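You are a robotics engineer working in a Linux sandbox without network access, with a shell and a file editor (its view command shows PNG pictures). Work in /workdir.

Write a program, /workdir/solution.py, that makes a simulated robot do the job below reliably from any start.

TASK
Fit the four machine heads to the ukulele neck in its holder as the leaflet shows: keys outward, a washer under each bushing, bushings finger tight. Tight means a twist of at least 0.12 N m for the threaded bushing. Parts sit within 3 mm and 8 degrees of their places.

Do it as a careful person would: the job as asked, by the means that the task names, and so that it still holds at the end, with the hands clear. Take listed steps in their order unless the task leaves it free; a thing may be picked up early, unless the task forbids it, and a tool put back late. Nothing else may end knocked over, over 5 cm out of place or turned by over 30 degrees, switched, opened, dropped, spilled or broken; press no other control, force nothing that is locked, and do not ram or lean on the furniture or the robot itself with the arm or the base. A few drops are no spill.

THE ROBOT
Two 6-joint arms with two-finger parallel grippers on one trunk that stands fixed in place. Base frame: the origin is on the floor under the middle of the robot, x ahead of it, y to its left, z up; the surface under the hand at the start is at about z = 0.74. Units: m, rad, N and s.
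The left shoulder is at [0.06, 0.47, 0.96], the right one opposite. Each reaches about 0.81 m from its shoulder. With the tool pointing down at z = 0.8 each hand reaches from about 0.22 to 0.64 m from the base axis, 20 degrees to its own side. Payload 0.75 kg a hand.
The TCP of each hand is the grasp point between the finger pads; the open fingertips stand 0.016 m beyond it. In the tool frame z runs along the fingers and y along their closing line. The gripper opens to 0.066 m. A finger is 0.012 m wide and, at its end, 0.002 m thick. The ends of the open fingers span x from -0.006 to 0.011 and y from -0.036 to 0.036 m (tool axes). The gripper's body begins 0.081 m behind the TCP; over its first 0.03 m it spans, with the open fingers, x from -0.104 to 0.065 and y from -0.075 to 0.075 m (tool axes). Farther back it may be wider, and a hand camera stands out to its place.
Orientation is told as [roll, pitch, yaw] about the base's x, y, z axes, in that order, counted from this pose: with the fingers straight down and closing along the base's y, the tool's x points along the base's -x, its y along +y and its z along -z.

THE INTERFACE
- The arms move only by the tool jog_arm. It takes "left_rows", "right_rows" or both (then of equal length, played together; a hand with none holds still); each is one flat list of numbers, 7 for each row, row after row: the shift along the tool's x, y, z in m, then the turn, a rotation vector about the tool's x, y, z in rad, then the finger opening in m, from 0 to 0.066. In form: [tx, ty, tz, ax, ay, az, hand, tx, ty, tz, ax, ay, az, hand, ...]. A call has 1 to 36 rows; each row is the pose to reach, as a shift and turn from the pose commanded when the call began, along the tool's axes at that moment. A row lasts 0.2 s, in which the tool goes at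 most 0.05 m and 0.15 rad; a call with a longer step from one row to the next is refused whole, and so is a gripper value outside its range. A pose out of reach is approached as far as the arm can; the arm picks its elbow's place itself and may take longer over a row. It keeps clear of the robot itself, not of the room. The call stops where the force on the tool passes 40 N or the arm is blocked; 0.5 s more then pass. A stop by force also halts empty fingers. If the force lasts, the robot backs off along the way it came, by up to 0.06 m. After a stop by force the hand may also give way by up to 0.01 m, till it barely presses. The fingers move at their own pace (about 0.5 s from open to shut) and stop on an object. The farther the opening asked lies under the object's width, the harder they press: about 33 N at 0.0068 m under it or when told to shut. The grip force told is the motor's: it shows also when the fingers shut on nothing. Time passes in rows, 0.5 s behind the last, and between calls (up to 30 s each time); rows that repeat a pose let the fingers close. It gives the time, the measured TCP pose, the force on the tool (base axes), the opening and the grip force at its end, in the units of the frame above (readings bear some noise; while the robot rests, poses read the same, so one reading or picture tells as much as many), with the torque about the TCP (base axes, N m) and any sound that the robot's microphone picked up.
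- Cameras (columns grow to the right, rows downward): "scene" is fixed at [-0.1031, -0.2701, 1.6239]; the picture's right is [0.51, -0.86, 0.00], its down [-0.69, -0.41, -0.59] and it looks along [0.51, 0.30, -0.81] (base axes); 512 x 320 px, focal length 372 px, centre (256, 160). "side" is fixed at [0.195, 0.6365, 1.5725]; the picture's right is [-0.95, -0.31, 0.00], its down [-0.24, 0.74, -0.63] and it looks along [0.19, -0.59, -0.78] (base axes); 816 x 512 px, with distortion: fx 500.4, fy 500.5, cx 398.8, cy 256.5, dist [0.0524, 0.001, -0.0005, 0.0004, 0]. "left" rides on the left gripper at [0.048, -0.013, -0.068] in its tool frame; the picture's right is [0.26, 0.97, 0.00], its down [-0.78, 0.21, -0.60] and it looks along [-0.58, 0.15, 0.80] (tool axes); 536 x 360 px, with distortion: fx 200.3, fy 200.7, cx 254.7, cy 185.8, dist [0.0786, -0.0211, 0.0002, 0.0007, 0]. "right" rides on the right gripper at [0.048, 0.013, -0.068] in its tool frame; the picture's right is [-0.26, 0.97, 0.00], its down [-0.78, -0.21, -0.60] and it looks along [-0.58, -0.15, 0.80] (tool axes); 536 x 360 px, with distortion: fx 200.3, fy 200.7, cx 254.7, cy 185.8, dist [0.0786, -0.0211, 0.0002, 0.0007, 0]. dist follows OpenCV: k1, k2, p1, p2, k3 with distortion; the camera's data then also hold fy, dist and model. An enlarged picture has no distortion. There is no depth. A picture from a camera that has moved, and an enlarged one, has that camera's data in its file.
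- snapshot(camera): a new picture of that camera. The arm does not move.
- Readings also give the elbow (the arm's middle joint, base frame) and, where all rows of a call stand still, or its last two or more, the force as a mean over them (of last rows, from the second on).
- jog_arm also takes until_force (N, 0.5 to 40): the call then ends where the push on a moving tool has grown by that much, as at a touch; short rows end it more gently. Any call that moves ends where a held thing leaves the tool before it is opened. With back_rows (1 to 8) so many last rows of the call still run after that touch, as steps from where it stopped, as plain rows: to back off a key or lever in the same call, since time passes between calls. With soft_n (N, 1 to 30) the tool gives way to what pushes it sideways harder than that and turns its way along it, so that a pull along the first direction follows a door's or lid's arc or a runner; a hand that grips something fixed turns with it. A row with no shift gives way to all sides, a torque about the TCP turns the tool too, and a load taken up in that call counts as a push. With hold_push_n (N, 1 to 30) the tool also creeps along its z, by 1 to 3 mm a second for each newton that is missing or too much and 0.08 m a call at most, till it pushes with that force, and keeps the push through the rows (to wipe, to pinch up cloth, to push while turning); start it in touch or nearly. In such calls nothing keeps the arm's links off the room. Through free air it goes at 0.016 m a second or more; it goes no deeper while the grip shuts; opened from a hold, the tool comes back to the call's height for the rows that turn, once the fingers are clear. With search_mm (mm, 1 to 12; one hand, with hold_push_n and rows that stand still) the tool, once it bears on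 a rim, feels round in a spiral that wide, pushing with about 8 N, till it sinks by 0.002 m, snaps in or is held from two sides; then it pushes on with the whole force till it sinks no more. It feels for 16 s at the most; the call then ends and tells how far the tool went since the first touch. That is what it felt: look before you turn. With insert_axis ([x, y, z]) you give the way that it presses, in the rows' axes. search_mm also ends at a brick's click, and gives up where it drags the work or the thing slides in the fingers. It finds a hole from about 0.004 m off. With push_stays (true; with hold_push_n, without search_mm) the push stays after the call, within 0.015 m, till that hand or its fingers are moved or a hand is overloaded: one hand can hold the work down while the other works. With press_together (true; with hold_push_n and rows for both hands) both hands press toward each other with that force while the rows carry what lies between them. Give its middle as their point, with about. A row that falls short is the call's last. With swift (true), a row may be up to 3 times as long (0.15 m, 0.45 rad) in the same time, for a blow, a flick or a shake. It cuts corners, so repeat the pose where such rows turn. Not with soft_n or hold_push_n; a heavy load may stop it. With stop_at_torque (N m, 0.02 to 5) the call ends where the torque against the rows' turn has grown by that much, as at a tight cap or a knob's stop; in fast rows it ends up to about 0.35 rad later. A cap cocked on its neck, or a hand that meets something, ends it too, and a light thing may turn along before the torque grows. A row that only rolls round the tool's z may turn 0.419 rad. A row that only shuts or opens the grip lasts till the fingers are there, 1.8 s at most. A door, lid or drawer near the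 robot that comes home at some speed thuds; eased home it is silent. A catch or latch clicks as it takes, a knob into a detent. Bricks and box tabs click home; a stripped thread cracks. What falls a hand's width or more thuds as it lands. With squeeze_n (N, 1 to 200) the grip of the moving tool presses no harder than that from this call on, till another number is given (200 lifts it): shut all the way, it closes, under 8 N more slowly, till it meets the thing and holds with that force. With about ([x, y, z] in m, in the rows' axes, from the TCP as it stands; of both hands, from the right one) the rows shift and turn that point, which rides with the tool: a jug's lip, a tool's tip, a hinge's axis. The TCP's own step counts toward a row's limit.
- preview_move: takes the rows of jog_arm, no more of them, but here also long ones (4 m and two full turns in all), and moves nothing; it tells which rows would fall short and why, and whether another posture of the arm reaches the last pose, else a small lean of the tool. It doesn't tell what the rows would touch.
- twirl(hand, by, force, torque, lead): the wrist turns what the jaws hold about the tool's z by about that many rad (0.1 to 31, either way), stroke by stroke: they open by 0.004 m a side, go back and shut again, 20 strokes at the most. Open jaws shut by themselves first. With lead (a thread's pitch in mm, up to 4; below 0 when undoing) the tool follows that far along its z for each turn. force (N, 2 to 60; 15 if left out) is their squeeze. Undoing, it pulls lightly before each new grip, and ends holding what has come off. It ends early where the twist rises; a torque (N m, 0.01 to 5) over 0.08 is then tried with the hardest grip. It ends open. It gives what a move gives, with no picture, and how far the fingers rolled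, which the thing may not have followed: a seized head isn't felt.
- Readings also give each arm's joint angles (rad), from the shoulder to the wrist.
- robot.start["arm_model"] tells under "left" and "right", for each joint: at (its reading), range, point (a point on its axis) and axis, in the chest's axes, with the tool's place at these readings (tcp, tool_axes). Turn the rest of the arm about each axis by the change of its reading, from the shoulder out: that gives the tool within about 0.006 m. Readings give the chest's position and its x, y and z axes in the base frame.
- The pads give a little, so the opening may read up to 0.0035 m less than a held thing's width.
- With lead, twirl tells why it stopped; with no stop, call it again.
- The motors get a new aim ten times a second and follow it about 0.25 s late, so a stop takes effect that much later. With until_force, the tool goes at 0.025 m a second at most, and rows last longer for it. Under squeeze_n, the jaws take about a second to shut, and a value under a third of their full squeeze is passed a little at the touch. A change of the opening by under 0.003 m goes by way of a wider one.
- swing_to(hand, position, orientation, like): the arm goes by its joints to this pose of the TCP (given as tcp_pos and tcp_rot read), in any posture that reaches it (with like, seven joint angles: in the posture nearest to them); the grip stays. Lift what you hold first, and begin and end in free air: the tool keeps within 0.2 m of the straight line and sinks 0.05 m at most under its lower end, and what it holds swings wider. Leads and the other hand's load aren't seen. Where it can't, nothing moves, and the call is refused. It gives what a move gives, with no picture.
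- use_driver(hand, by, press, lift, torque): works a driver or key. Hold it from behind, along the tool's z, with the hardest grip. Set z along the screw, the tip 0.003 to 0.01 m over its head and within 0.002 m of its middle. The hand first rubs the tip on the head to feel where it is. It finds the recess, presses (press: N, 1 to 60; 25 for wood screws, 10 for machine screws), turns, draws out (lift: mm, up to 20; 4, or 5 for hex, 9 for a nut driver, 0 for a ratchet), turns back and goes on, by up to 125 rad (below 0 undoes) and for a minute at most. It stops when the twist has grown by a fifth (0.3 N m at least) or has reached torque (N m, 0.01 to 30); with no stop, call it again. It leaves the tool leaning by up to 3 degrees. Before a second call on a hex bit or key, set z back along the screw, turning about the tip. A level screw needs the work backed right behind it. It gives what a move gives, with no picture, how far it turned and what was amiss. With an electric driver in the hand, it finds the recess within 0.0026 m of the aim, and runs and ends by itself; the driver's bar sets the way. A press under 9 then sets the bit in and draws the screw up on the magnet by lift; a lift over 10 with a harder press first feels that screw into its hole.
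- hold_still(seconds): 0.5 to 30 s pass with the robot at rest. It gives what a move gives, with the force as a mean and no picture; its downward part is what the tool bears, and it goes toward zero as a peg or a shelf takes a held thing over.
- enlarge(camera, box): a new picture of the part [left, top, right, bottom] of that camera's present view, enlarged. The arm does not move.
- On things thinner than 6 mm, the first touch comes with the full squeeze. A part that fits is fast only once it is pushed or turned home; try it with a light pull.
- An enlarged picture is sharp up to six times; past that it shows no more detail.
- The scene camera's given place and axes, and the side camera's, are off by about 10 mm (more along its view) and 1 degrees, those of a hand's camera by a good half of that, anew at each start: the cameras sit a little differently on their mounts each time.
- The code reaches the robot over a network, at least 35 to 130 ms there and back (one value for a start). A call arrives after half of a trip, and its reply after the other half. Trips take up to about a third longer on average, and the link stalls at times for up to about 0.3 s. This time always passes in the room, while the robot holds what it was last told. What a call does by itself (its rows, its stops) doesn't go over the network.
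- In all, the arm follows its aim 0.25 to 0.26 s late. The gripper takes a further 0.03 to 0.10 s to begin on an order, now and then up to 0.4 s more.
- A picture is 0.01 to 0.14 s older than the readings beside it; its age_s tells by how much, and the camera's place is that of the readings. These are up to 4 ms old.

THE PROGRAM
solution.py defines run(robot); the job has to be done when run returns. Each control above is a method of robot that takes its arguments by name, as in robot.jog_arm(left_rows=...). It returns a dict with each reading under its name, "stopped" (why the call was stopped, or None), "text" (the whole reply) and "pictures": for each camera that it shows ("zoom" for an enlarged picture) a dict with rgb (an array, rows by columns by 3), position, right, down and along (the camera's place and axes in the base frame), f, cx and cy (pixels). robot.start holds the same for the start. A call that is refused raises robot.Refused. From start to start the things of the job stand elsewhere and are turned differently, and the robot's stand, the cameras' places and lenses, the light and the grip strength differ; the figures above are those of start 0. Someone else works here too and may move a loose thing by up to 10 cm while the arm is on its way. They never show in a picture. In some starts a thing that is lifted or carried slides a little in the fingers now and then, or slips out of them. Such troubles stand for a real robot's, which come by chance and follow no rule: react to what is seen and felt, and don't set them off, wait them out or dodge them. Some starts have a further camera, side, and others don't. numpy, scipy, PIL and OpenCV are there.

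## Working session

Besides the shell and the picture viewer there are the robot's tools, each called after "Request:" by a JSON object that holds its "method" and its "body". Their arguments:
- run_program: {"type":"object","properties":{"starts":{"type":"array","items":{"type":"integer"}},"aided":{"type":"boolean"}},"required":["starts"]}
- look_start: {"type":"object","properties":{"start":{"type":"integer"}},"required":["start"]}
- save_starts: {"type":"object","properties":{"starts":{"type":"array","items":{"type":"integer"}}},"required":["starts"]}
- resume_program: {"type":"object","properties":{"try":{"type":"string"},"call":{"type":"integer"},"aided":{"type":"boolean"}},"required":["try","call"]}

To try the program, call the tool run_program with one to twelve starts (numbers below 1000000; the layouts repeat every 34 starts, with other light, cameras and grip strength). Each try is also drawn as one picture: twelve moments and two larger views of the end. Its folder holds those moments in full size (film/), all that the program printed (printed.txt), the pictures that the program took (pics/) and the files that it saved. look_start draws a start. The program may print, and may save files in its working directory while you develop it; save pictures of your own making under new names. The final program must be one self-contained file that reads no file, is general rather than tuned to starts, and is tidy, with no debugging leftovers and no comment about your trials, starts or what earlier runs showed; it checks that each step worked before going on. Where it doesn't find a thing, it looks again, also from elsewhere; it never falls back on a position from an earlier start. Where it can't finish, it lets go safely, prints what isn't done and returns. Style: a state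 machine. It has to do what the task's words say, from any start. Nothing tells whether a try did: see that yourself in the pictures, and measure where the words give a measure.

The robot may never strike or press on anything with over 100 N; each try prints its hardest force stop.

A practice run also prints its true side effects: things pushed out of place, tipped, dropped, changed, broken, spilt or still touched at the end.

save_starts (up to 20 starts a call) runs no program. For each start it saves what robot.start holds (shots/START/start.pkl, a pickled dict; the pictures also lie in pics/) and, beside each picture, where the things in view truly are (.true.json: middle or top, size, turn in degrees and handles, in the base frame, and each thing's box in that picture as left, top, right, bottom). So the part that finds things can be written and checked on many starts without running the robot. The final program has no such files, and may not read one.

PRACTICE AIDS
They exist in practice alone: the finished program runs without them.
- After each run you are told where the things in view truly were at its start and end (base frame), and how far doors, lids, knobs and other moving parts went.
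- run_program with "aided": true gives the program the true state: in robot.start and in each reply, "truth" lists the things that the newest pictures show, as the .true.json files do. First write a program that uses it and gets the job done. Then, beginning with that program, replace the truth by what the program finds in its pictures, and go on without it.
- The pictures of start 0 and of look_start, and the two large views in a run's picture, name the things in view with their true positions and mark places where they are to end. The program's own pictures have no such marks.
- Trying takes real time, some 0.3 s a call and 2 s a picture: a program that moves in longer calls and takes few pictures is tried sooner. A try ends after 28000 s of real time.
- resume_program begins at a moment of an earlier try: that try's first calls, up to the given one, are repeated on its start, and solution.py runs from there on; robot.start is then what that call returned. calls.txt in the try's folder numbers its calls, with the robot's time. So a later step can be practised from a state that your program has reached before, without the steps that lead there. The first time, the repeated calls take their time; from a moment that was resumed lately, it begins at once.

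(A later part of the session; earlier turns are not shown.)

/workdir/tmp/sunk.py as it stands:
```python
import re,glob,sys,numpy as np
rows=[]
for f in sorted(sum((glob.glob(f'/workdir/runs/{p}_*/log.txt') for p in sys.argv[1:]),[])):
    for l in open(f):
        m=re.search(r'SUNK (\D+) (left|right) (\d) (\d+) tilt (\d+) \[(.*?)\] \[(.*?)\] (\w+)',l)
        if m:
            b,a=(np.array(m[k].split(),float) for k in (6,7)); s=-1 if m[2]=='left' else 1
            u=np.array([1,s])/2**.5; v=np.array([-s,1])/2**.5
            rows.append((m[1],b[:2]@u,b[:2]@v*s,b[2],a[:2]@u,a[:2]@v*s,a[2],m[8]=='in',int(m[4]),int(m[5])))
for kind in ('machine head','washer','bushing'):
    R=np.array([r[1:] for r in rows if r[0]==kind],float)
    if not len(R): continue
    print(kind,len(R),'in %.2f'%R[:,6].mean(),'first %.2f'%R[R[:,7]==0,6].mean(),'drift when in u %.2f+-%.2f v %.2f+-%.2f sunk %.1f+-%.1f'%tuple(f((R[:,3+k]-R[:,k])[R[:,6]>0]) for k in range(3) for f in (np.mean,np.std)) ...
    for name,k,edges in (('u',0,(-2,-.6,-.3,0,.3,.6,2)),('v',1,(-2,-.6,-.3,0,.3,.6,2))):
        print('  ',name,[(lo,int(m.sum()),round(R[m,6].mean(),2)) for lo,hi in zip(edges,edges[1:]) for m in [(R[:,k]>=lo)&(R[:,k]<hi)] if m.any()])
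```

Request:
{"method": "run_program", "body": {"starts": [103,104,106,107]}}

```text
start 103: the program ran to its end; ended at 2447 s after 1379 calls; force stops 0; side effects: none; picture: runs/035_start103/film.png
truly, at the start (base frame, m): machine head middle [0.478, -0.062, 0.765], turned 20.0 degrees; machine head middle [0.637, -0.077, 0.765], turned -26.0 degrees; machine head middle [0.546, -0.188, 0.765], turned -96.0 degrees; machine head middle [0.238, -0.067, 0.765], turned 171.0 degrees; bass ukulele neck middle [0.333, 0.239, 0.754], turned -97.0 degrees; washer middle [0.319, -0.057, 0.759], turned -87.0 degrees; washer middle [0.322, -0.102, 0.759], turned -87.0 degrees; washer middle [0.324, -0.147, 0.759], turned -87.0 degrees; washer middle [0.327, -0.192, 0.759], turned -87.0 degrees; threaded bushing middle [0.455, -0.126, 0.747], turned -85.0 degrees; threaded bushing middle [0.417, -0.255, 0.747], turned -141.0 degrees; threaded bushing middle [0.323, -0.242, 0.747], turned -106.0 degrees; threaded bushing middle [0.577, -0.106, 0.747], turned -51.0 degrees; washer board middle [0.348, -0.123, 0.749], turned -87.0 degrees
truly, at the end (base frame, m): machine head middle [0.465, 0.043, 0.783], turned 88.0 degrees; machine head middle [0.465, 0.098, 0.783], turned 88.0 degrees; machine head middle [0.545, 0.097, 0.783], turned -90.0 degrees; machine head middle [0.545, 0.042, 0.783], turned -91.0 degrees; bass ukulele neck middle [0.505, 0.225, 0.788], turned -90.0 degrees; washer middle [0.528, 0.043, 0.789], turned -120.0 degrees; washer middle [0.482, 0.043, 0.789], turned -118.0 degrees; washer middle [0.482, 0.097, 0.789], turned -103.0 degrees; washer middle [0.528, 0.097, 0.789], turned -103.0 degrees; threaded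 bushing middle [0.482, 0.043, 0.789], turned -61.0 degrees; threaded bushing middle [0.482, 0.097, 0.789], turned -96.0 degrees; threaded bushing middle [0.528, 0.097, 0.789], turned -91.0 degrees; threaded bushing middle [0.528, 0.043, 0.789], turned -61.0 degrees; control knob middle [0.33, 0.55, 0.758], turned -90.0 degrees; control knob middle [0.4, 0.55, 0.758], turned -90.0 degrees; knob board middle [0.365, 0.585, 0.748], turned -90.0 degrees
Done: all parts are fitted and the bushings are tight.

start 104: the program ran to its end; ended at 2424 s after 1418 calls; force stops 0; side effects: none; picture: runs/035_start104/film.png
truly, at the start (base frame, m): machine head middle [0.451, -0.13, 0.765], turned 7.0 degrees; machine head middle [0.498, -0.22, 0.765], turned 65.0 degrees; machine head middle [0.562, -0.096, 0.765], turned 85.0 degrees; machine head middle [0.379, -0.238, 0.765], turned 92.0 degrees; bass ukulele neck middle [0.279, 0.185, 0.754], turned -80.0 degrees; washer middle [0.249, -0.141, 0.759], turned -93.0 degrees; washer middle [0.247, -0.186, 0.759], turned -93.0 degrees; washer middle [0.244, -0.231, 0.759], turned -93.0 degrees; washer middle [0.242, -0.276, 0.759], turned -93.0 degrees; threaded bushing middle [0.281, -0.272, 0.757], turned -123.0 degrees; threaded bushing middle [0.45, -0.315, 0.747], turned 50.0 degrees; threaded bushing middle [0.247, -0.076, 0.747], turned 57.0 degrees; threaded bushing middle [0.62, -0.233, 0.747], turned 100.0 degrees; washer board middle [0.27, -0.21, 0.749], turned -93.0 degrees; leaflet middle [0.7, 0.16, 0.873], turned -90.0 degrees
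truly, at the end (base frame, m): machine head middle [0.495, -0.007, 0.783], turned -90.0 degrees; machine head middle [0.495, 0.047, 0.783], turned -92.0 degrees; machine head middle [0.415, 0.047, 0.783], turned 88.0 degrees; machine head middle [0.415, -0.006, 0.783], turned 88.0 degrees; bass ukulele neck middle [0.455, 0.175, 0.788], turned -90.0 degrees; washer middle [0.478, -0.007, 0.789], turned 157.0 degrees; washer middle [0.478, 0.047, 0.789], turned 122.0 degrees; washer middle [0.432, -0.007, 0.789], turned 136.0 degrees; washer middle [0.432, 0.047, 0.789], turned 151.0 degrees; threaded bushing middle [0.432, 0.047, 0.789], turned 129.0 degrees; threaded bushing middle [0.432, -0.007, 0.789], turned 60.0 degrees; threaded bushing middle [0.478, 0.047, 0.789], turned 138.0 degrees; threaded bushing middle [0.478, -0.007, 0.789], turned 121.0 degrees; control knob middle [0.28, 0.5, 0.758], turned -90.0 degrees; control knob middle [0.35, 0.5, 0.758], turned -90.0 degrees; knob board middle [0.315, 0.535, 0.748], turned -90.0 degrees
Pick: the machine head is no longer there.
Done: all parts are fitted and the bushings are tight.

start 106: the program ran to its end; ended at 2809 s after 1610 calls; force stops 0; side effects: none; picture: runs/035_start106/film.png
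truly, at the start (base frame, m): machine head middle [0.471, -0.087, 0.765], turned -32.0 degrees; machine head middle [0.652, -0.115, 0.765], turned -52.0 degrees; machine head middle [0.202, 0.054, 0.765], turned -176.0 degrees; machine head middle [0.551, -0.13, 0.765], turned 23.0 degrees; bass ukulele neck middle [0.309, 0.264, 0.754], turned -99.0 degrees; washer middle [0.265, -0.083, 0.759], turned -90.0 degrees; washer middle [0.265, -0.128, 0.759], turned -90.0 degrees; washer middle [0.265, -0.173, 0.759], turned -90.0 degrees; washer middle [0.265, -0.218, 0.759], turned -90.0 degrees; threaded bushing middle [0.248, 0.002, 0.747], turned 178.0 degrees; threaded bushing middle [0.432, -0.046, 0.747], turned 109.0 degrees; threaded bushing middle [0.397, -0.088, 0.747], turned 89.0 degrees; threaded bushing middle [0.335, -0.007, 0.747], turned 103.0 degrees; washer board middle [0.29, -0.15, 0.749], turned -90.0 degrees; leaflet middle [0.709, 0.209, 0.873], turned -106.0 degrees
truly, at the end (base frame, m): machine head middle [0.495, 0.097, 0.783], turned -91.0 degrees; machine head middle [0.415, 0.098, 0.783], turned 88.0 degrees; machine head middle [0.495, 0.042, 0.783], turned -91.0 degrees; machine head middle [0.415, 0.043, 0.783], turned 89.0 degrees; bass ukulele neck middle [0.455, 0.225, 0.788], turned -90.0 degrees; washer middle [0.478, 0.043, 0.789], turned -141.0 degrees; washer middle [0.432, 0.043, 0.789], turned 144.0 degrees; washer middle [0.478, 0.097, 0.789], turned 151.0 degrees; washer middle [0.432, 0.097, 0.789], turned 142.0 degrees; threaded bushing middle [0.478, 0.097, 0.789], turned -65.0 degrees; threaded bushing middle [0.432, 0.097, 0.789], turned -170.0 degrees; threaded bushing middle [0.432, 0.043, 0.789], turned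 120.0 degrees; threaded bushing middle [0.478, 0.043, 0.789], turned 75.0 degrees; control knob middle [0.28, 0.55, 0.758], turned -90.0 degrees; control knob middle [0.35, 0.55, 0.758], turned -90.0 degrees; knob board middle [0.315, 0.585, 0.748], turned -90.0 degrees
Pick: the left arm fell short.
Place: the bushing has turned in the fingers.
Place: the bushing has turned in the fingers.
Choose: no bushing can be taken to its place.
Pick: the bushing doesn't lie as it seemed to.
Done: all parts are fitted and the bushings are tight.

start 107: the program ran to its end; ended at 1616 s after 886 calls; force stops 0; side effects: none; picture: runs/035_start107/film.png
truly, at the start (base frame, m): machine head middle [0.535, -0.098, 0.765], turned 104.0 degrees; machine head middle [0.615, -0.158, 0.765], turned 104.0 degrees; machine head middle [0.57, -0.268, 0.765], turned 161.0 degrees; machine head middle [0.692, -0.273, 0.765], turned -133.0 degrees; bass ukulele neck middle [0.393, 0.143, 0.754], turned -92.0 degrees; washer middle [0.365, -0.133, 0.759], turned -90.0 degrees; washer middle [0.365, -0.178, 0.759], turned -90.0 degrees; washer middle [0.365, -0.223, 0.759], turned -90.0 degrees; washer middle [0.365, -0.268, 0.759], turned -90.0 degrees; threaded bushing middle [0.512, -0.16, 0.747], turned -171.0 degrees; threaded bushing middle [0.625, -0.217, 0.747], turned -72.0 degrees; threaded bushing middle [0.678, -0.144, 0.747], turned -168.0 degrees; threaded bushing middle [0.298, -0.22, 0.747], turned -52.0 degrees; washer board middle [0.39, -0.2, 0.749], turned -90.0 degrees
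truly, at the end (base frame, m): machine head middle [0.515, -0.007, 0.783], turned 90.0 degrees; machine head middle [0.515, 0.047, 0.783], turned 91.0 degrees; machine head middle [0.595, -0.007, 0.783], turned -90.0 degrees; machine head middle [0.727, -0.213, 0.765], turned -129.0 degrees; bass ukulele neck middle [0.393, 0.143, 0.754], turned -92.0 degrees; washer middle [0.365, -0.133, 0.759], turned -90.0 degrees; washer middle [0.365, -0.178, 0.759], turned -90.0 degrees; washer middle [0.365, -0.223, 0.759], turned -90.0 degrees; washer middle [0.365, -0.268, 0.759], turned -90.0 degrees; threaded bushing middle [0.512, -0.16, 0.747], turned -171.0 degrees; threaded bushing middle [0.625, -0.217, 0.747], turned -72.0 degrees; threaded bushing middle [0.315, -0.077, 0.747], turned 149.0 degrees; threaded bushing middle [0.298, -0.22, 0.747], turned -52.0 degrees; control knob middle [0.38, 0.5, 0.758], turned -90.0 degrees; switch tip middle [0.38, 0.57, 0.759], turned -90.0 degrees; control knob middle [0.45, 0.5, 0.758], turned -90.0 degrees
Choose: no machine head can be taken to its place.
Pick: the machine head is no longer there.
Choose: no machine head can be taken to its place.
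Choose: no machine head can be taken to its place.
Choose: no machine head can be taken to its place.
Choose: no machine head can be taken to its place.
Choose: no machine head can be taken to its place.
Choose: no machine head can be taken to its place.
Not done - machine head: 1 not fitted; neck: 1 not fitted; washer: 4 not fitted; bushing: 4 not fitted.
```

```bash
cd /workdir; python3 tmp/sunk.py 035; grep -E "PLAN|SETBACK|STOCK|SECOND" runs/035_start107/log.txt | cut -c1-260 | head -60
```

```text
machine head 31 in 0.48 first 0.67 drift when in u -0.18+-0.60 v 0.01+-0.55 sunk -8.4+-1.0
   u [(-2, 1, np.float64(0.0)), (-0.6, 3, np.float64(0.33)), (-0.3, 8, np.float64(0.12)), (0, 9, np.float64(0.78)), (0.3, 8, np.float64(0.62)), (0.6, 2, np.float64(0.5))]
   v [(-2, 2, np.float64(0.0)), (-0.6, 9, np.float64(0.67)), (-0.3, 7, np.float64(0.57)), (0, 6, np.float64(0.17)), (0.3, 6, np.float64(0.67)), (0.6, 1, np.float64(0.0))]
washer 15 in 0.80 first 0.75 drift when in u -0.43+-0.82 v 0.06+-0.55 sunk -9.2+-1.8
   u [(-0.6, 3, np.float64(0.67)), (-0.3, 4, np.float64(0.75)), (0, 6, np.float64(0.83)), (0.3, 1, np.float64(1.0)), (0.6, 1, np.float64(1.0))]
   v [(-0.6, 1, np.float64(1.0)), (-0.3, 3, np.float64(0.67)), (0, 3, np.float64(0.67)), (0.3, 6, np.float64(0.83)), (0.6, 2, np.float64(1.0))]
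bushing 26 in 0.46 first 0.54 drift when in u -0.53+-0.51 v -0.02+-0.33 sunk -8.4+-1.5
   u [(-0.6, 2, np.float64(1.0)), (-0.3, 9, np.float64(0.56)), (0, 10, np.float64(0.4)), (0.3, 4, np.float64(0.25)), (0.6, 1, np.float64(0.0))]
   v [(-2, 1, np.float64(0.0)), (-0.6, 5, np.float64(0.6)), (-0.3, 6, np.float64(0.33)), (0, 9, np.float64(0.44)), (0.3, 3, np.float64(0.67)), (0.6, 2, np.float64(0.5))]
[108] STOCK [('washer board', [391, -198, 748], 1, 0.59), ('neck', [390, 145, 756], 1, 0.67), ('machine head', [537, -96, 766], 0, 0.48), ('bushing', [514, -158, 747], 0, 0.68), ('washer', [369, -221, 758], 0, 0.75), ('washer', [369, -176, 758], 0, 0.81), ('wa
[108] PLAN bushing right post None cost 3.0 from [ 680.32 -140.91  747.13] lean 0 tilt 44 KEEN
[120] PLAN bushing right post None cost 12.5 held to [315.79 -76.09 740.45] lean 0
[127] PLAN machine head right post 0 cost 7.1 from [ 573.23 -264.67  765.45] lean 0 tilt 40 to [579.02  -2.89 758.45] lean 0
[138] PLAN machine head right post 0 cost 4.6 held to [579.02  -2.89 758.45] lean 0
[162] PLAN machine head right post 1 cost 3.5 from [536.64 -95.67 765.8 ] lean 0 tilt 30 to [533.02  -3.29 758.45] lean 0
[171] PLAN machine head right post 1 cost 2.7 held to [533.02  -3.29 758.45] lean 0
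[200] PLAN machine head right post 3 cost 6.8 from [ 617.09 -155.12  765.47] lean 0 tilt 40 to [532.56  50.71 758.45] lean 0
[211] PLAN machine head right post 3 cost 5.0 held to [532.56  50.71 758.45] lean 0
[281] PLAN machine head right post None cost 1.1 from [ 694.65 -268.36  765.58] lean 0 tilt 30 KEEN
[292] SETBACK no machine head can be taken to its place
[360] STOCK [('washer board', [393, -199, 747], 0, 0.75), ('neck', [392, 145, 755], 1, 0.79), ('washer', [367, -132, 757], 0, 0.79), ('washer', [367, -177, 757], 0, 0.8), ('washer', [368, -222, 757], 0, 0.82), ('bushing', [300, -219, 747], 0, 0.66), ('bushing'
[360] PLAN machine head right post None cost 1.1 from [ 692.34 -267.45  765.67] lean 0 tilt 30 KEEN
[364] SECOND LOOK machine head merit 0.02
[365] SETBACK the machine head is no longer there
[433] STOCK [('washer board', [390, -199, 748], 1, 0.64), ('neck', [392, 145, 755], 1, 0.78), ('washer', [367, -132, 758], 0, 0.76), ('washer', [368, -176, 758], 0, 0.82), ('bushing', [317, -77, 747], 0, 0.62), ('bushing', [301, -218, 747], 0, 0.77), ('machine
[433] PLAN machine head right post None cost 2.2 from [ 715.06 -220.99  765.44] lean 0 tilt 34 KEEN
[449] SETBACK no machine head can be taken to its place
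[521] STOCK [('washer board', [390, -199, 749], 2, 0.63), ('neck', [393, 145, 753], 0, 0.72), ('washer', [367, -131, 758], 0, 0.83), ('washer', [367, -176, 759], 0, 0.78), ('washer', [368, -221, 758], 0, 0.84), ('bushing', [300, -219, 747], 0, 0.65), ('bushing
[521] PLAN machine head right post None cost 2.4 from [ 717.13 -216.72  765.76] lean 0 tilt 38 KEEN
[534] SETBACK no machine head can be taken to its place
[601] STOCK [('washer board', [393, -199, 747], 0, 0.74), ('neck', [390, 145, 756], 1, 0.71), ('washer', [367, -132, 757], 0, 0.74), ('washer', [367, -177, 757], 0, 0.78), ('bushing', [317, -77, 747], 0, 0.68), ('bushing', [301, -218, 747], 0, 0.81), ('machine
[601] PLAN machine head right post None cost 2.4 from [ 718.89 -211.69  765.54] lean 0 tilt 36 KEEN
[619] SETBACK no machine head can be taken to its place
[696] STOCK [('washer board', [393, -199, 748], 0, 0.74), ('neck', [392, 145, 755], 1, 0.77), ('washer', [367, -131, 757], 0, 0.83), ('washer', [367, -176, 757], 0, 0.77), ('washer', [367, -221, 757], 0, 0.89), ('bushing', [300, -218, 747], 0, 0.66), ('bushing
[696] PLAN machine head right post None cost 2.6 from [ 722.14 -210.08  765.51] lean 0 tilt 40 KEEN
[713] SETBACK no machine head can be taken to its place
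[776] STOCK [('washer board', [390, -199, 749], 1, 0.62), ('neck', [392, 145, 755], 1, 0.79), ('bushing', [317, -76, 747], 0, 0.66), ('washer', [368, -221, 758], 0, 0.79), ('washer', [368, -176, 758], 0, 0.86), ('washer', [368, -131, 759], 0, 1.0), ('bushing',
[776] PLAN machine head right post None cost 2.7 from [ 723.33 -210.99  765.63] lean 0 tilt 44 KEEN
[790] SETBACK no machine head can be taken to its place
[870] STOCK [('washer board', [393, -199, 747], 0, 0.74), ('neck', [392, 145, 755], 1, 0.79), ('washer', [367, -131, 757], 0, 0.79), ('washer', [367, -177, 757], 0, 0.8), ('washer', [368, -222, 757], 0, 0.82), ('bushing', [300, -219, 747], 0, 0.66), ('bushing'
[870] PLAN machine head right post None cost 2.8 from [ 726.7  -207.9   765.52] lean 0 tilt 42 KEEN
[885] SETBACK no machine head can be taken to its place
```

View /workdir/runs/035_start107/film.png

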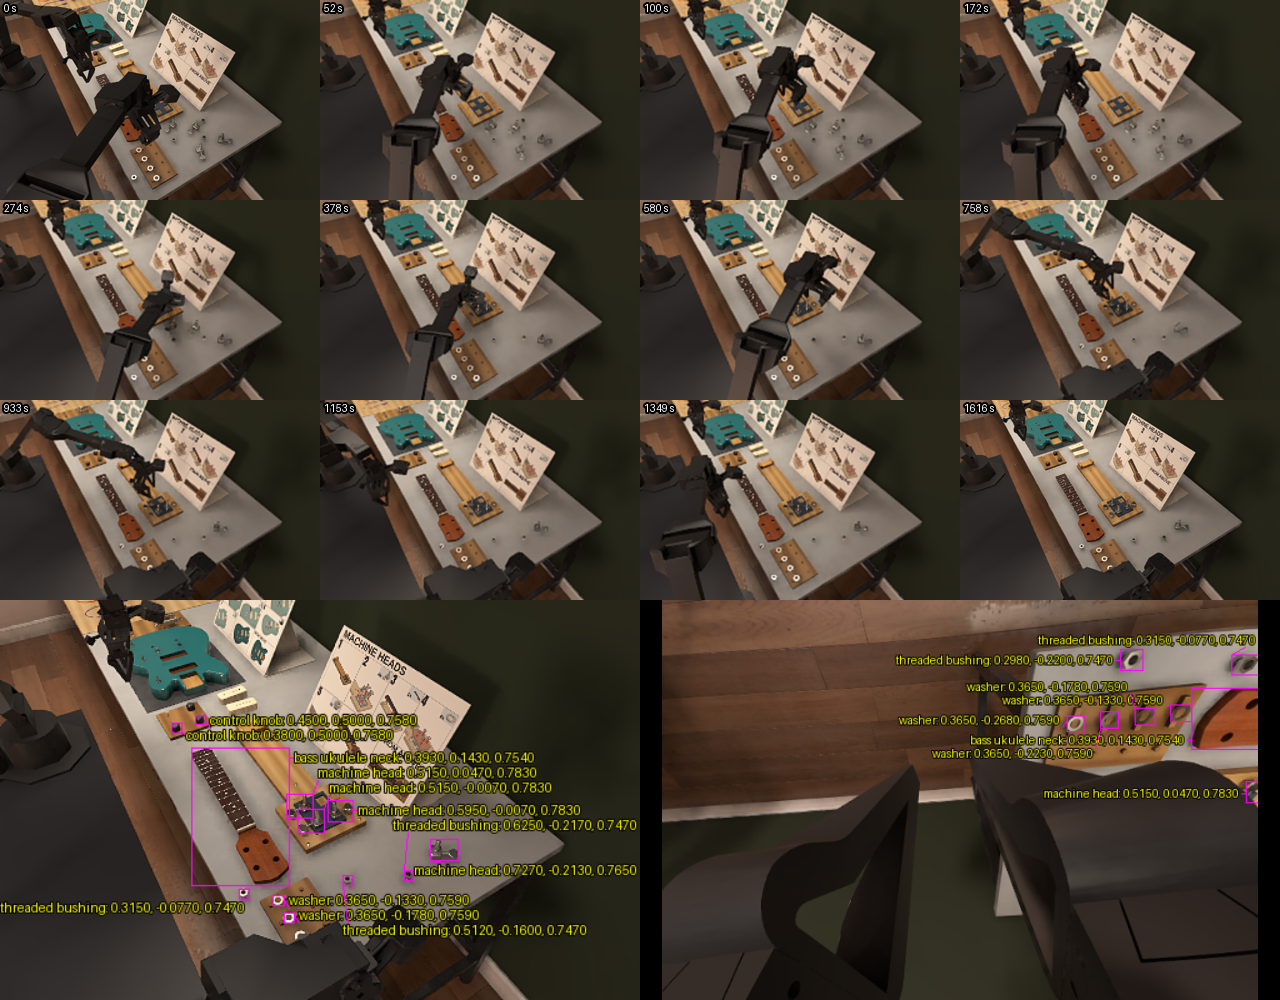

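```bash
cd /workdir && cat tmp/rp.py; head -40 runs/035_start107/log.txt | cut -c1-220; cat src/p5_bench.py
```

```text
"""exec this after setting RUN; gives replay(end) -> Job"""
import os,sys
os.environ["OMP_NUM_THREADS"]=os.environ["OPENBLAS_NUM_THREADS"]="1"
exec(compile(open('/workdir/dev/lib.py').read(),'/workdir/dev/lib.py','exec')); exec(open('/workdir/dev/rec.py').read())
import glob
def rundir(r): return glob.glob('/workdir/runs/'+r)[0]
os.makedirs('/workdir/tmp/rp',exist_ok=True); os.chdir('/workdir/tmp/rp')
class Past:
    """a run's calibrated Job, and its views by call number"""
    def __init__(s,run):
        global _log
        s.R=Replay(rundir(run)); s.J=Job(s.R); s.calls=[None]+[c for c in s.R.L[1:] if c[2] is not None]
        f=rundir(run)+'/cal.pkl'
        if os.path.exists(f):
            models,s.J.holder,s.J.leaflet=pickle.load(open(f,'rb'))
            for a,m in zip(s.J.arms,models): a.model=Model(a.chain,a.mount,m)
        else:
            keep=_log; _log=open('/dev/null','w'); old=Calibration.model; last={}
            def model(self,k,values): last['c']=self; return old(self,k,values)
            Calibration.model=model; s.J.calibrate(); Calibration.model=old; _log=keep; c=last['c']
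            pickle.dump(([c.values[o] for o in c.own],s.J.holder,s.J.leaflet),open(f,'wb'))
    def go(s,n):
        for a in s.J.arms:
            for k in range(n,0,-1):
                if a.side+'_tcp_rot' in s.calls[k][2]: a.read(s.calls[k][2]); break
        s.R.n=n
    def view(s,n):
        while s.calls[n][0]!='enlarge': n-=1
        s.go(n); _,kw,r=s.calls[n]; a=s.arm=s.J.arms[kw['camera']=='right']
        return View(unpack(r)['pictures']['zoom'],a.tool@a.eye,[(hand_solids(a.gap),a.tool)])
[0] STATE CALIBRATE time 0 cpu 0
[5] holder 0.67 0.64 [562.38  18.42 740.01] mm [  0.16  -0.38 -90.78] deg
[6] leaflet 0.93 1.29 [697.91 117.22 743.35] mm [  1.34   0.41 -85.8 ] deg
[9] left q 0.63 len 2.17 [1.82 2.11 3.09] mm [0.58 0.37 0.53] deg
[11] left q 0.60 len 2.16 [-0.38  7.39 -4.94] mm [0.09 0.82 0.52] deg
[13] left q 0.85 len 1.67 [-0.38 -0.13 -0.03] mm [-0.1  -0.   -0.03] deg
[15] left q 0.82 len 2.20 [ 0.16 -0.21  0.7 ] mm [-0.12  0.1   0.01] deg
[17] left q 0.78 len 2.18 [-0.06  0.17  0.39] mm [ 0.02  0.   -0.01] deg
[19] left q 0.82 len 1.90 [-0.54 -0.66 -0.25] mm [-0.11  0.05 -0.04] deg
[21] left q 0.85 len 2.08 [-0.22 -0.37 -0.41] mm [-0.04  0.06 -0.01] deg
[21] fingers 0.55 1.64 [ 0.5  -0.16  0.22]
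[25] right q 0.52 len 2.20 [ 3.18  0.84 -8.77] mm [-1.61 -2.18  0.71] deg
[27] right q 0.40 len 2.09 [-1.58 -0.66 -3.81] mm [-0.14  0.53  0.68] deg
[29] right q 0.45 len 2.12 [-0.44 -0.88 -2.29] mm [-0.71  0.29  0.2 ] deg
[31] right q 0.67 len 2.18 [ 0.17 -0.53  0.26] mm [0.01 0.03 0.06] deg
[33] right q 0.71 len 2.24 [ 0.04  0.8  -0.44] mm [ 0.19  0.2  -0.02] deg
[35] right q 0.79 len 1.76 [-0.69 -0.15 -0.99] mm [ 0.09 -0.06  0.03] deg
[37] right q 0.70 len 2.17 [ 0.04 -0.3  -0.91] mm [ 0.15 -0.03 -0.09] deg
[39] right q 0.70 len 2.20 [0.22 0.15 0.07] mm [ 0.04 -0.11 -0.06] deg
[39] fingers 0.57 1.5 [-0.15 -0.56 -1.34]
[39] chi [array([2. , 2.3, 1.7, 1.3, 2.9, 2.2, 1.5, 0.7, 1. ]), array([2. , 2. , 1.2, 2.8, 1.4, 2.1, 1.9, 0.7])] [555.79  23.91 740.45] mm [  0.     0.   -89.51] deg [691.87 124.53 740.59] mm [  0.     0.   -84.53] deg
[39] STATE SURVEY time 67.9 cpu 9
[41] candidate washer board merit 0.52 lean 0
[42] examine washer board merit 0.59 len 1156 lean 1 [ 389.56 -198.08  748.61] [ 0.21  1.37 -0.21] mm [ 0.87  0.26 -0.11] deg 
[48] candidate neck merit 0.63 lean 0
[49] examine neck merit 0.67 len 1746 lean 1 [389.69 144.61 753.17] [-0.39  0.27  0.62] mm [0.01 0.72 0.12] deg 
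[51] tile [ 0.49 -0.08  0.74] right 402 113 1001
[51] candidate machine head merit 0.48 lean 0
[52] examine machine head merit 0.48 len 400 lean 0 [536.38 -95.01 765.48] [-0.1   0.55  0.33] mm [-0.05  0.02  0.44] deg 
[52] candidate bushing merit 0.39 lean 0
[53] examine bushing merit 0.68 len 163 lean 0 [ 514.31 -157.18  747.15] [-0.47 -0.38 -0.04] mm [0.05 0.   1.13] deg [(0, 0.68), (0, 0.68)]
[55] tile [ 0.35 -0.18  0.74] right 414 100 888
[55] candidate washer merit 1.00 lean 0
[56] examine washer merit 0.75 len 163 lean 0 [ 368.59 -221.46  757.5 ] [0.31 0.05 0.14] mm [-0.02 -0.03  0.01] deg 
[56] candidate washer merit 1.00 lean 0
[57] examine washer merit 0.81 len 161 lean 0 [ 367.85 -176.45  758.32] [ 0.77 -0.02 -0.74] mm [-0.   -0.    0.14] deg 
[57] candidate washer merit 0.96 lean 0
[58] examine washer merit 0.75 len 163 lean 0 [ 368.98 -266.47  757.45] [0.29 0.2  0.13] mm [-0.03 -0.01 -0.32] deg 
[58] candidate washer merit 0.92 lean 0
[59] examine washer merit 0.78 len 163 lean 0 [ 367.27 -131.78  758.77] [0.45 0.06 0.33] mm [-0.    0.02 -0.33] deg 
# ---------------------------------------------------------------------------------------------
# The room that the hands move in
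# ---------------------------------------------------------------------------------------------


def lattice(solid, step):
    """Points all over a four-sided solid."""
    def between(a, b):
        count = int(np.ceil(norm(b - a).max() / step)) + 1
        return np.linspace(a, b, count)
    layers = between(solid.lower, solid.upper)
    return np.vstack([between(between(a, b), between(d, c)).reshape(-1, 3) for a, b, c, d in layers])


@functools.lru_cache(32)
def hand_points(gap):
    """The fingertips, finely, and the rest of the hand up to the wrist, coarsely."""
    fingers = hand_solids(gap)
    tips = np.vstack([lattice(solid, 5 * MM) for solid in fingers[::2]])
    rest = np.vstack([lattice(solid, 24 * MM) for solid in PALM + fingers[1::2]])
    return tips, rest[rest[:, 2] < -20 * MM]


class Terrain:
    """A height map of what stands on the table."""

    LOW, GRAIN, SIZE = np.array([-0.2, -0.8]), 2 * MM, (600, 800)

    def __init__(self, table, things):
        heights = np.full(self.SIZE, table, np.float32)
        blocks = sorted((carry(M, solid.corners) for solids, M in things for solid in solids),
                        key=lambda corners: corners[:, 2].max())
        for corners in blocks:
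            squares = np.round((corners[:, :2] - self.LOW)[:, ::-1] / self.GRAIN * 16).astype(np.int32)
            cv2.fillConvexPoly(heights, cv2.convexHull(squares), max(table, float(corners[:, 2].max())), shift=4)
        self.table, self.heights = table, heights
        self.fine, self.medium, self.coarse = (
            cv2.dilate(heights, cv2.getStructuringElement(cv2.MORPH_ELLIPSE, (n, n))) for n in (3, 7, 15))

    def above(self, points, heights):
        squares = np.round((points[..., :2] - self.LOW) / self.GRAIN).astype(int)
        squares = np.clip(squares, 0, np.array(self.SIZE) - 1)
        return points[..., 2] - heights[squares[..., 0], squares[..., 1]]

    def room(self, poses, points, heights=None):
        """For each pose, how far it may sink before one of its points meets something."""
        if len(poses) > 200:
            return np.concatenate([self.room(some, points, heights) for some in np.array_split(poses, len(poses) // 100)])
        placed = points @ np.swapaxes(poses[..., :3, :3], -1, -2) + poses[..., None, :3, 3]
        return self.above(placed, self.coarse if heights is None else heights).min(-1)

    def hand_room(self, tools, gap, heights=None):
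        tips, rest = hand_points(round(gap, 3))
        return np.minimum(self.room(tools, tips, heights), self.room(tools, rest, heights) - 6 * MM)


def route(arm, goal, terrain, load=None, margin=12 * MM):
    """Tool poses that lead up, across and down to the goal, no higher than they need be."""
    start, routes = arm.tool, []
    for back in (0.0, 0.08, 0.16):
        line = np.array([start, *arm.line(start, goal, 15 * MM)])
        steps = np.arange(len(line))
        line[:, 0, 3] -= back * np.sin(np.pi * steps / steps[-1])
        for _ in range(3):
            room = terrain.hand_room(line, arm.opening)
            if load is not None:
                room = np.minimum(room, terrain.room(line, load))
            needed = line[:, 2, 3] + np.maximum(margin - room, 0)
            slack = 8 * MM * np.maximum(abs(steps - steps[:, None]) - 2, 0)
            line[:, 2, 3] = np.maximum(line[:, 2, 3], (np.where(room < margin, needed, 0) - slack).max(1))
            line = np.array([arm.within_reach(M) for M in line])
        routes.append((line[:, 2, 3].max() + back / 2 + (not arm.reaches(line, -0.008).all()), line))
        if line[:, 2, 3].max() < max(start[2, 3], goal[2, 3]) + 0.08:
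            break
    line = min(routes, key=lambda pair: pair[0])[1]
    across = [line[0]]
    for M, after in zip(line[1:-1], line[2:]):
        step = six(inverse(across[-1]) @ after)
        if norm(step[:3]) > 0.04 or norm(step[3:]) > 0.115:
            across.append(M)
    return [line[0], *across, line[-1], line[-1], goal]


def vantage(arm, point, distance, yaw, tilt, off=22 * DEG):
    """The tool pose whose camera has the point at that distance, that far off the fingers' line."""
    R, eye = attitude(yaw, tilt), arm.eye[:3, 3]
    sight = unit([-np.sin(off), -eye[1] / 0.12, np.cos(off)])
    return pose(point - R @ (eye + distance * sight), R)


def varied(arm, tools, count):
    """The most central of some tool poses, and then those that differ most, in a handy order."""
    if not len(tools):
        return []
    traits = np.c_[tools[:, :3, 3] * 8, tools[:, :3, 2] * 3, [arm.twist(M) * 0.6 for M in tools]]
    chosen = [norm(traits - traits.mean(0)).argmin()]
    while len(chosen) < min(count, len(tools)):
        chosen.append(norm(traits[:, None] - traits[chosen]).min(1).argmax())
    return list(tools[chosen[:1] + sorted(chosen[1:], key=lambda i: traits[i, -1])])


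class Calibration:
    """Finds both arms' errors and the holder's pose from sightings of the holder and of the fingers."""

    def __init__(self, arms, holder):
        self.arms, self.sightings, self.pads = arms, ([], []), ([], [])
        self.spread = np.r_[0.05, 0.05, 4 * MM, 0.3, Model.SPREAD, Model.SPREAD]
        self.first = np.r_[holder[:3, 3], heading(holder[:, 0]), 0 * self.spread[4:]]
        self.values, self.own = self.first, np.arange(4, len(self.first)).reshape(2, -1)

    @property
    def holder(self):
        return level(self.values[:3], self.values[3])

    def model(self, k, values):
        return Model(self.arms[k].chain, self.arms[k].mount, values[self.own[k]])

    def add(self, arm, view, fit):
        k, axes = self.arms.index(arm), np.kron(np.eye(2), view.camera[:3, :3])
        doubt = np.linalg.inv(axes.T @ fit.information @ axes + np.eye(6))
        doubt += np.diag([0.1 * MM] * 3 + [0.04 * DEG] * 3) ** 2
        whiten = np.linalg.inv(np.linalg.cholesky(doubt))
        self.sightings[k].append((arm.q.copy(), inverse(view.camera) @ fit.pose, whiten))
        self.improve()

    def add_fingers(self, arm, views):
        """Fits the open fingers in the arm's views, which all show them from the same place."""
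        for view in views:
            view.camera, view.blockers = arm.eye, []
        fit = Fit(views, Shape(hand_solids(arm.gap)[::2], step=0.7), np.eye(4), [2 * MM] * 3 + [0.2 * DEG] * 3,
                  [3, 3, 2.5, 2, 1.5, 1, 0.7, 0.5, 0.4])
        log('fingers', round(fit.quality, 2), round(fit.length, 2), (carry(fit.pose, PAD) - PAD) * 1000)  #dev
        if fit.quality > 0.35:
            self.pads[self.arms.index(arm)].append(carry(inverse(arm.eye) @ fit.pose, PAD))
            self.improve()

    def misses(self, k, values):
        model, holder, misses = self.model(k, values), level(values[:3], values[3]), []
        for q, seen, whiten in self.sightings[k]:
            expected = inverse(model.forward(q)[0] @ model.eye) @ holder
            misses.append(whiten @ np.r_[(expected - seen)[:3, 3], turn_vector(expected[:3, :3] @ seen[:3, :3].T)])
        misses += [np.r_[(carry(model.eye, pad) - PAD) / (0.1 * MM), 0, 0, 0] for pad in self.pads[k]]
        return np.reshape(misses, (-1, 6))

    def improve(self):
        for wary in (False, False, True):
            self.step(wary)
        for k, arm in enumerate(self.arms):
            arm.model = self.model(k, self.values)

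    def step(self, wary):
        """One step of least squares; a wary one gives little weight to sightings that don't agree."""
        H = np.diag(1 / self.spread ** 2)
        g = H @ (self.values - self.first)
        for k in range(2):
            misses = self.misses(k, self.values)
            J = np.zeros((misses.size, len(H)))
            for i in (0, 1, 2, 3, *self.own[k]):
                J[:, i] = (self.misses(k, self.values + 1e-6 * np.eye(len(H))[i]) - misses).ravel() / 1e-6
            weighted = J.T / np.repeat(1 + wary * (misses ** 2).sum(1) / 36, 6)
            H, g = H + weighted @ J, g + weighted @ misses.ravel()
        self.values = self.values - np.linalg.solve(H, g)
```

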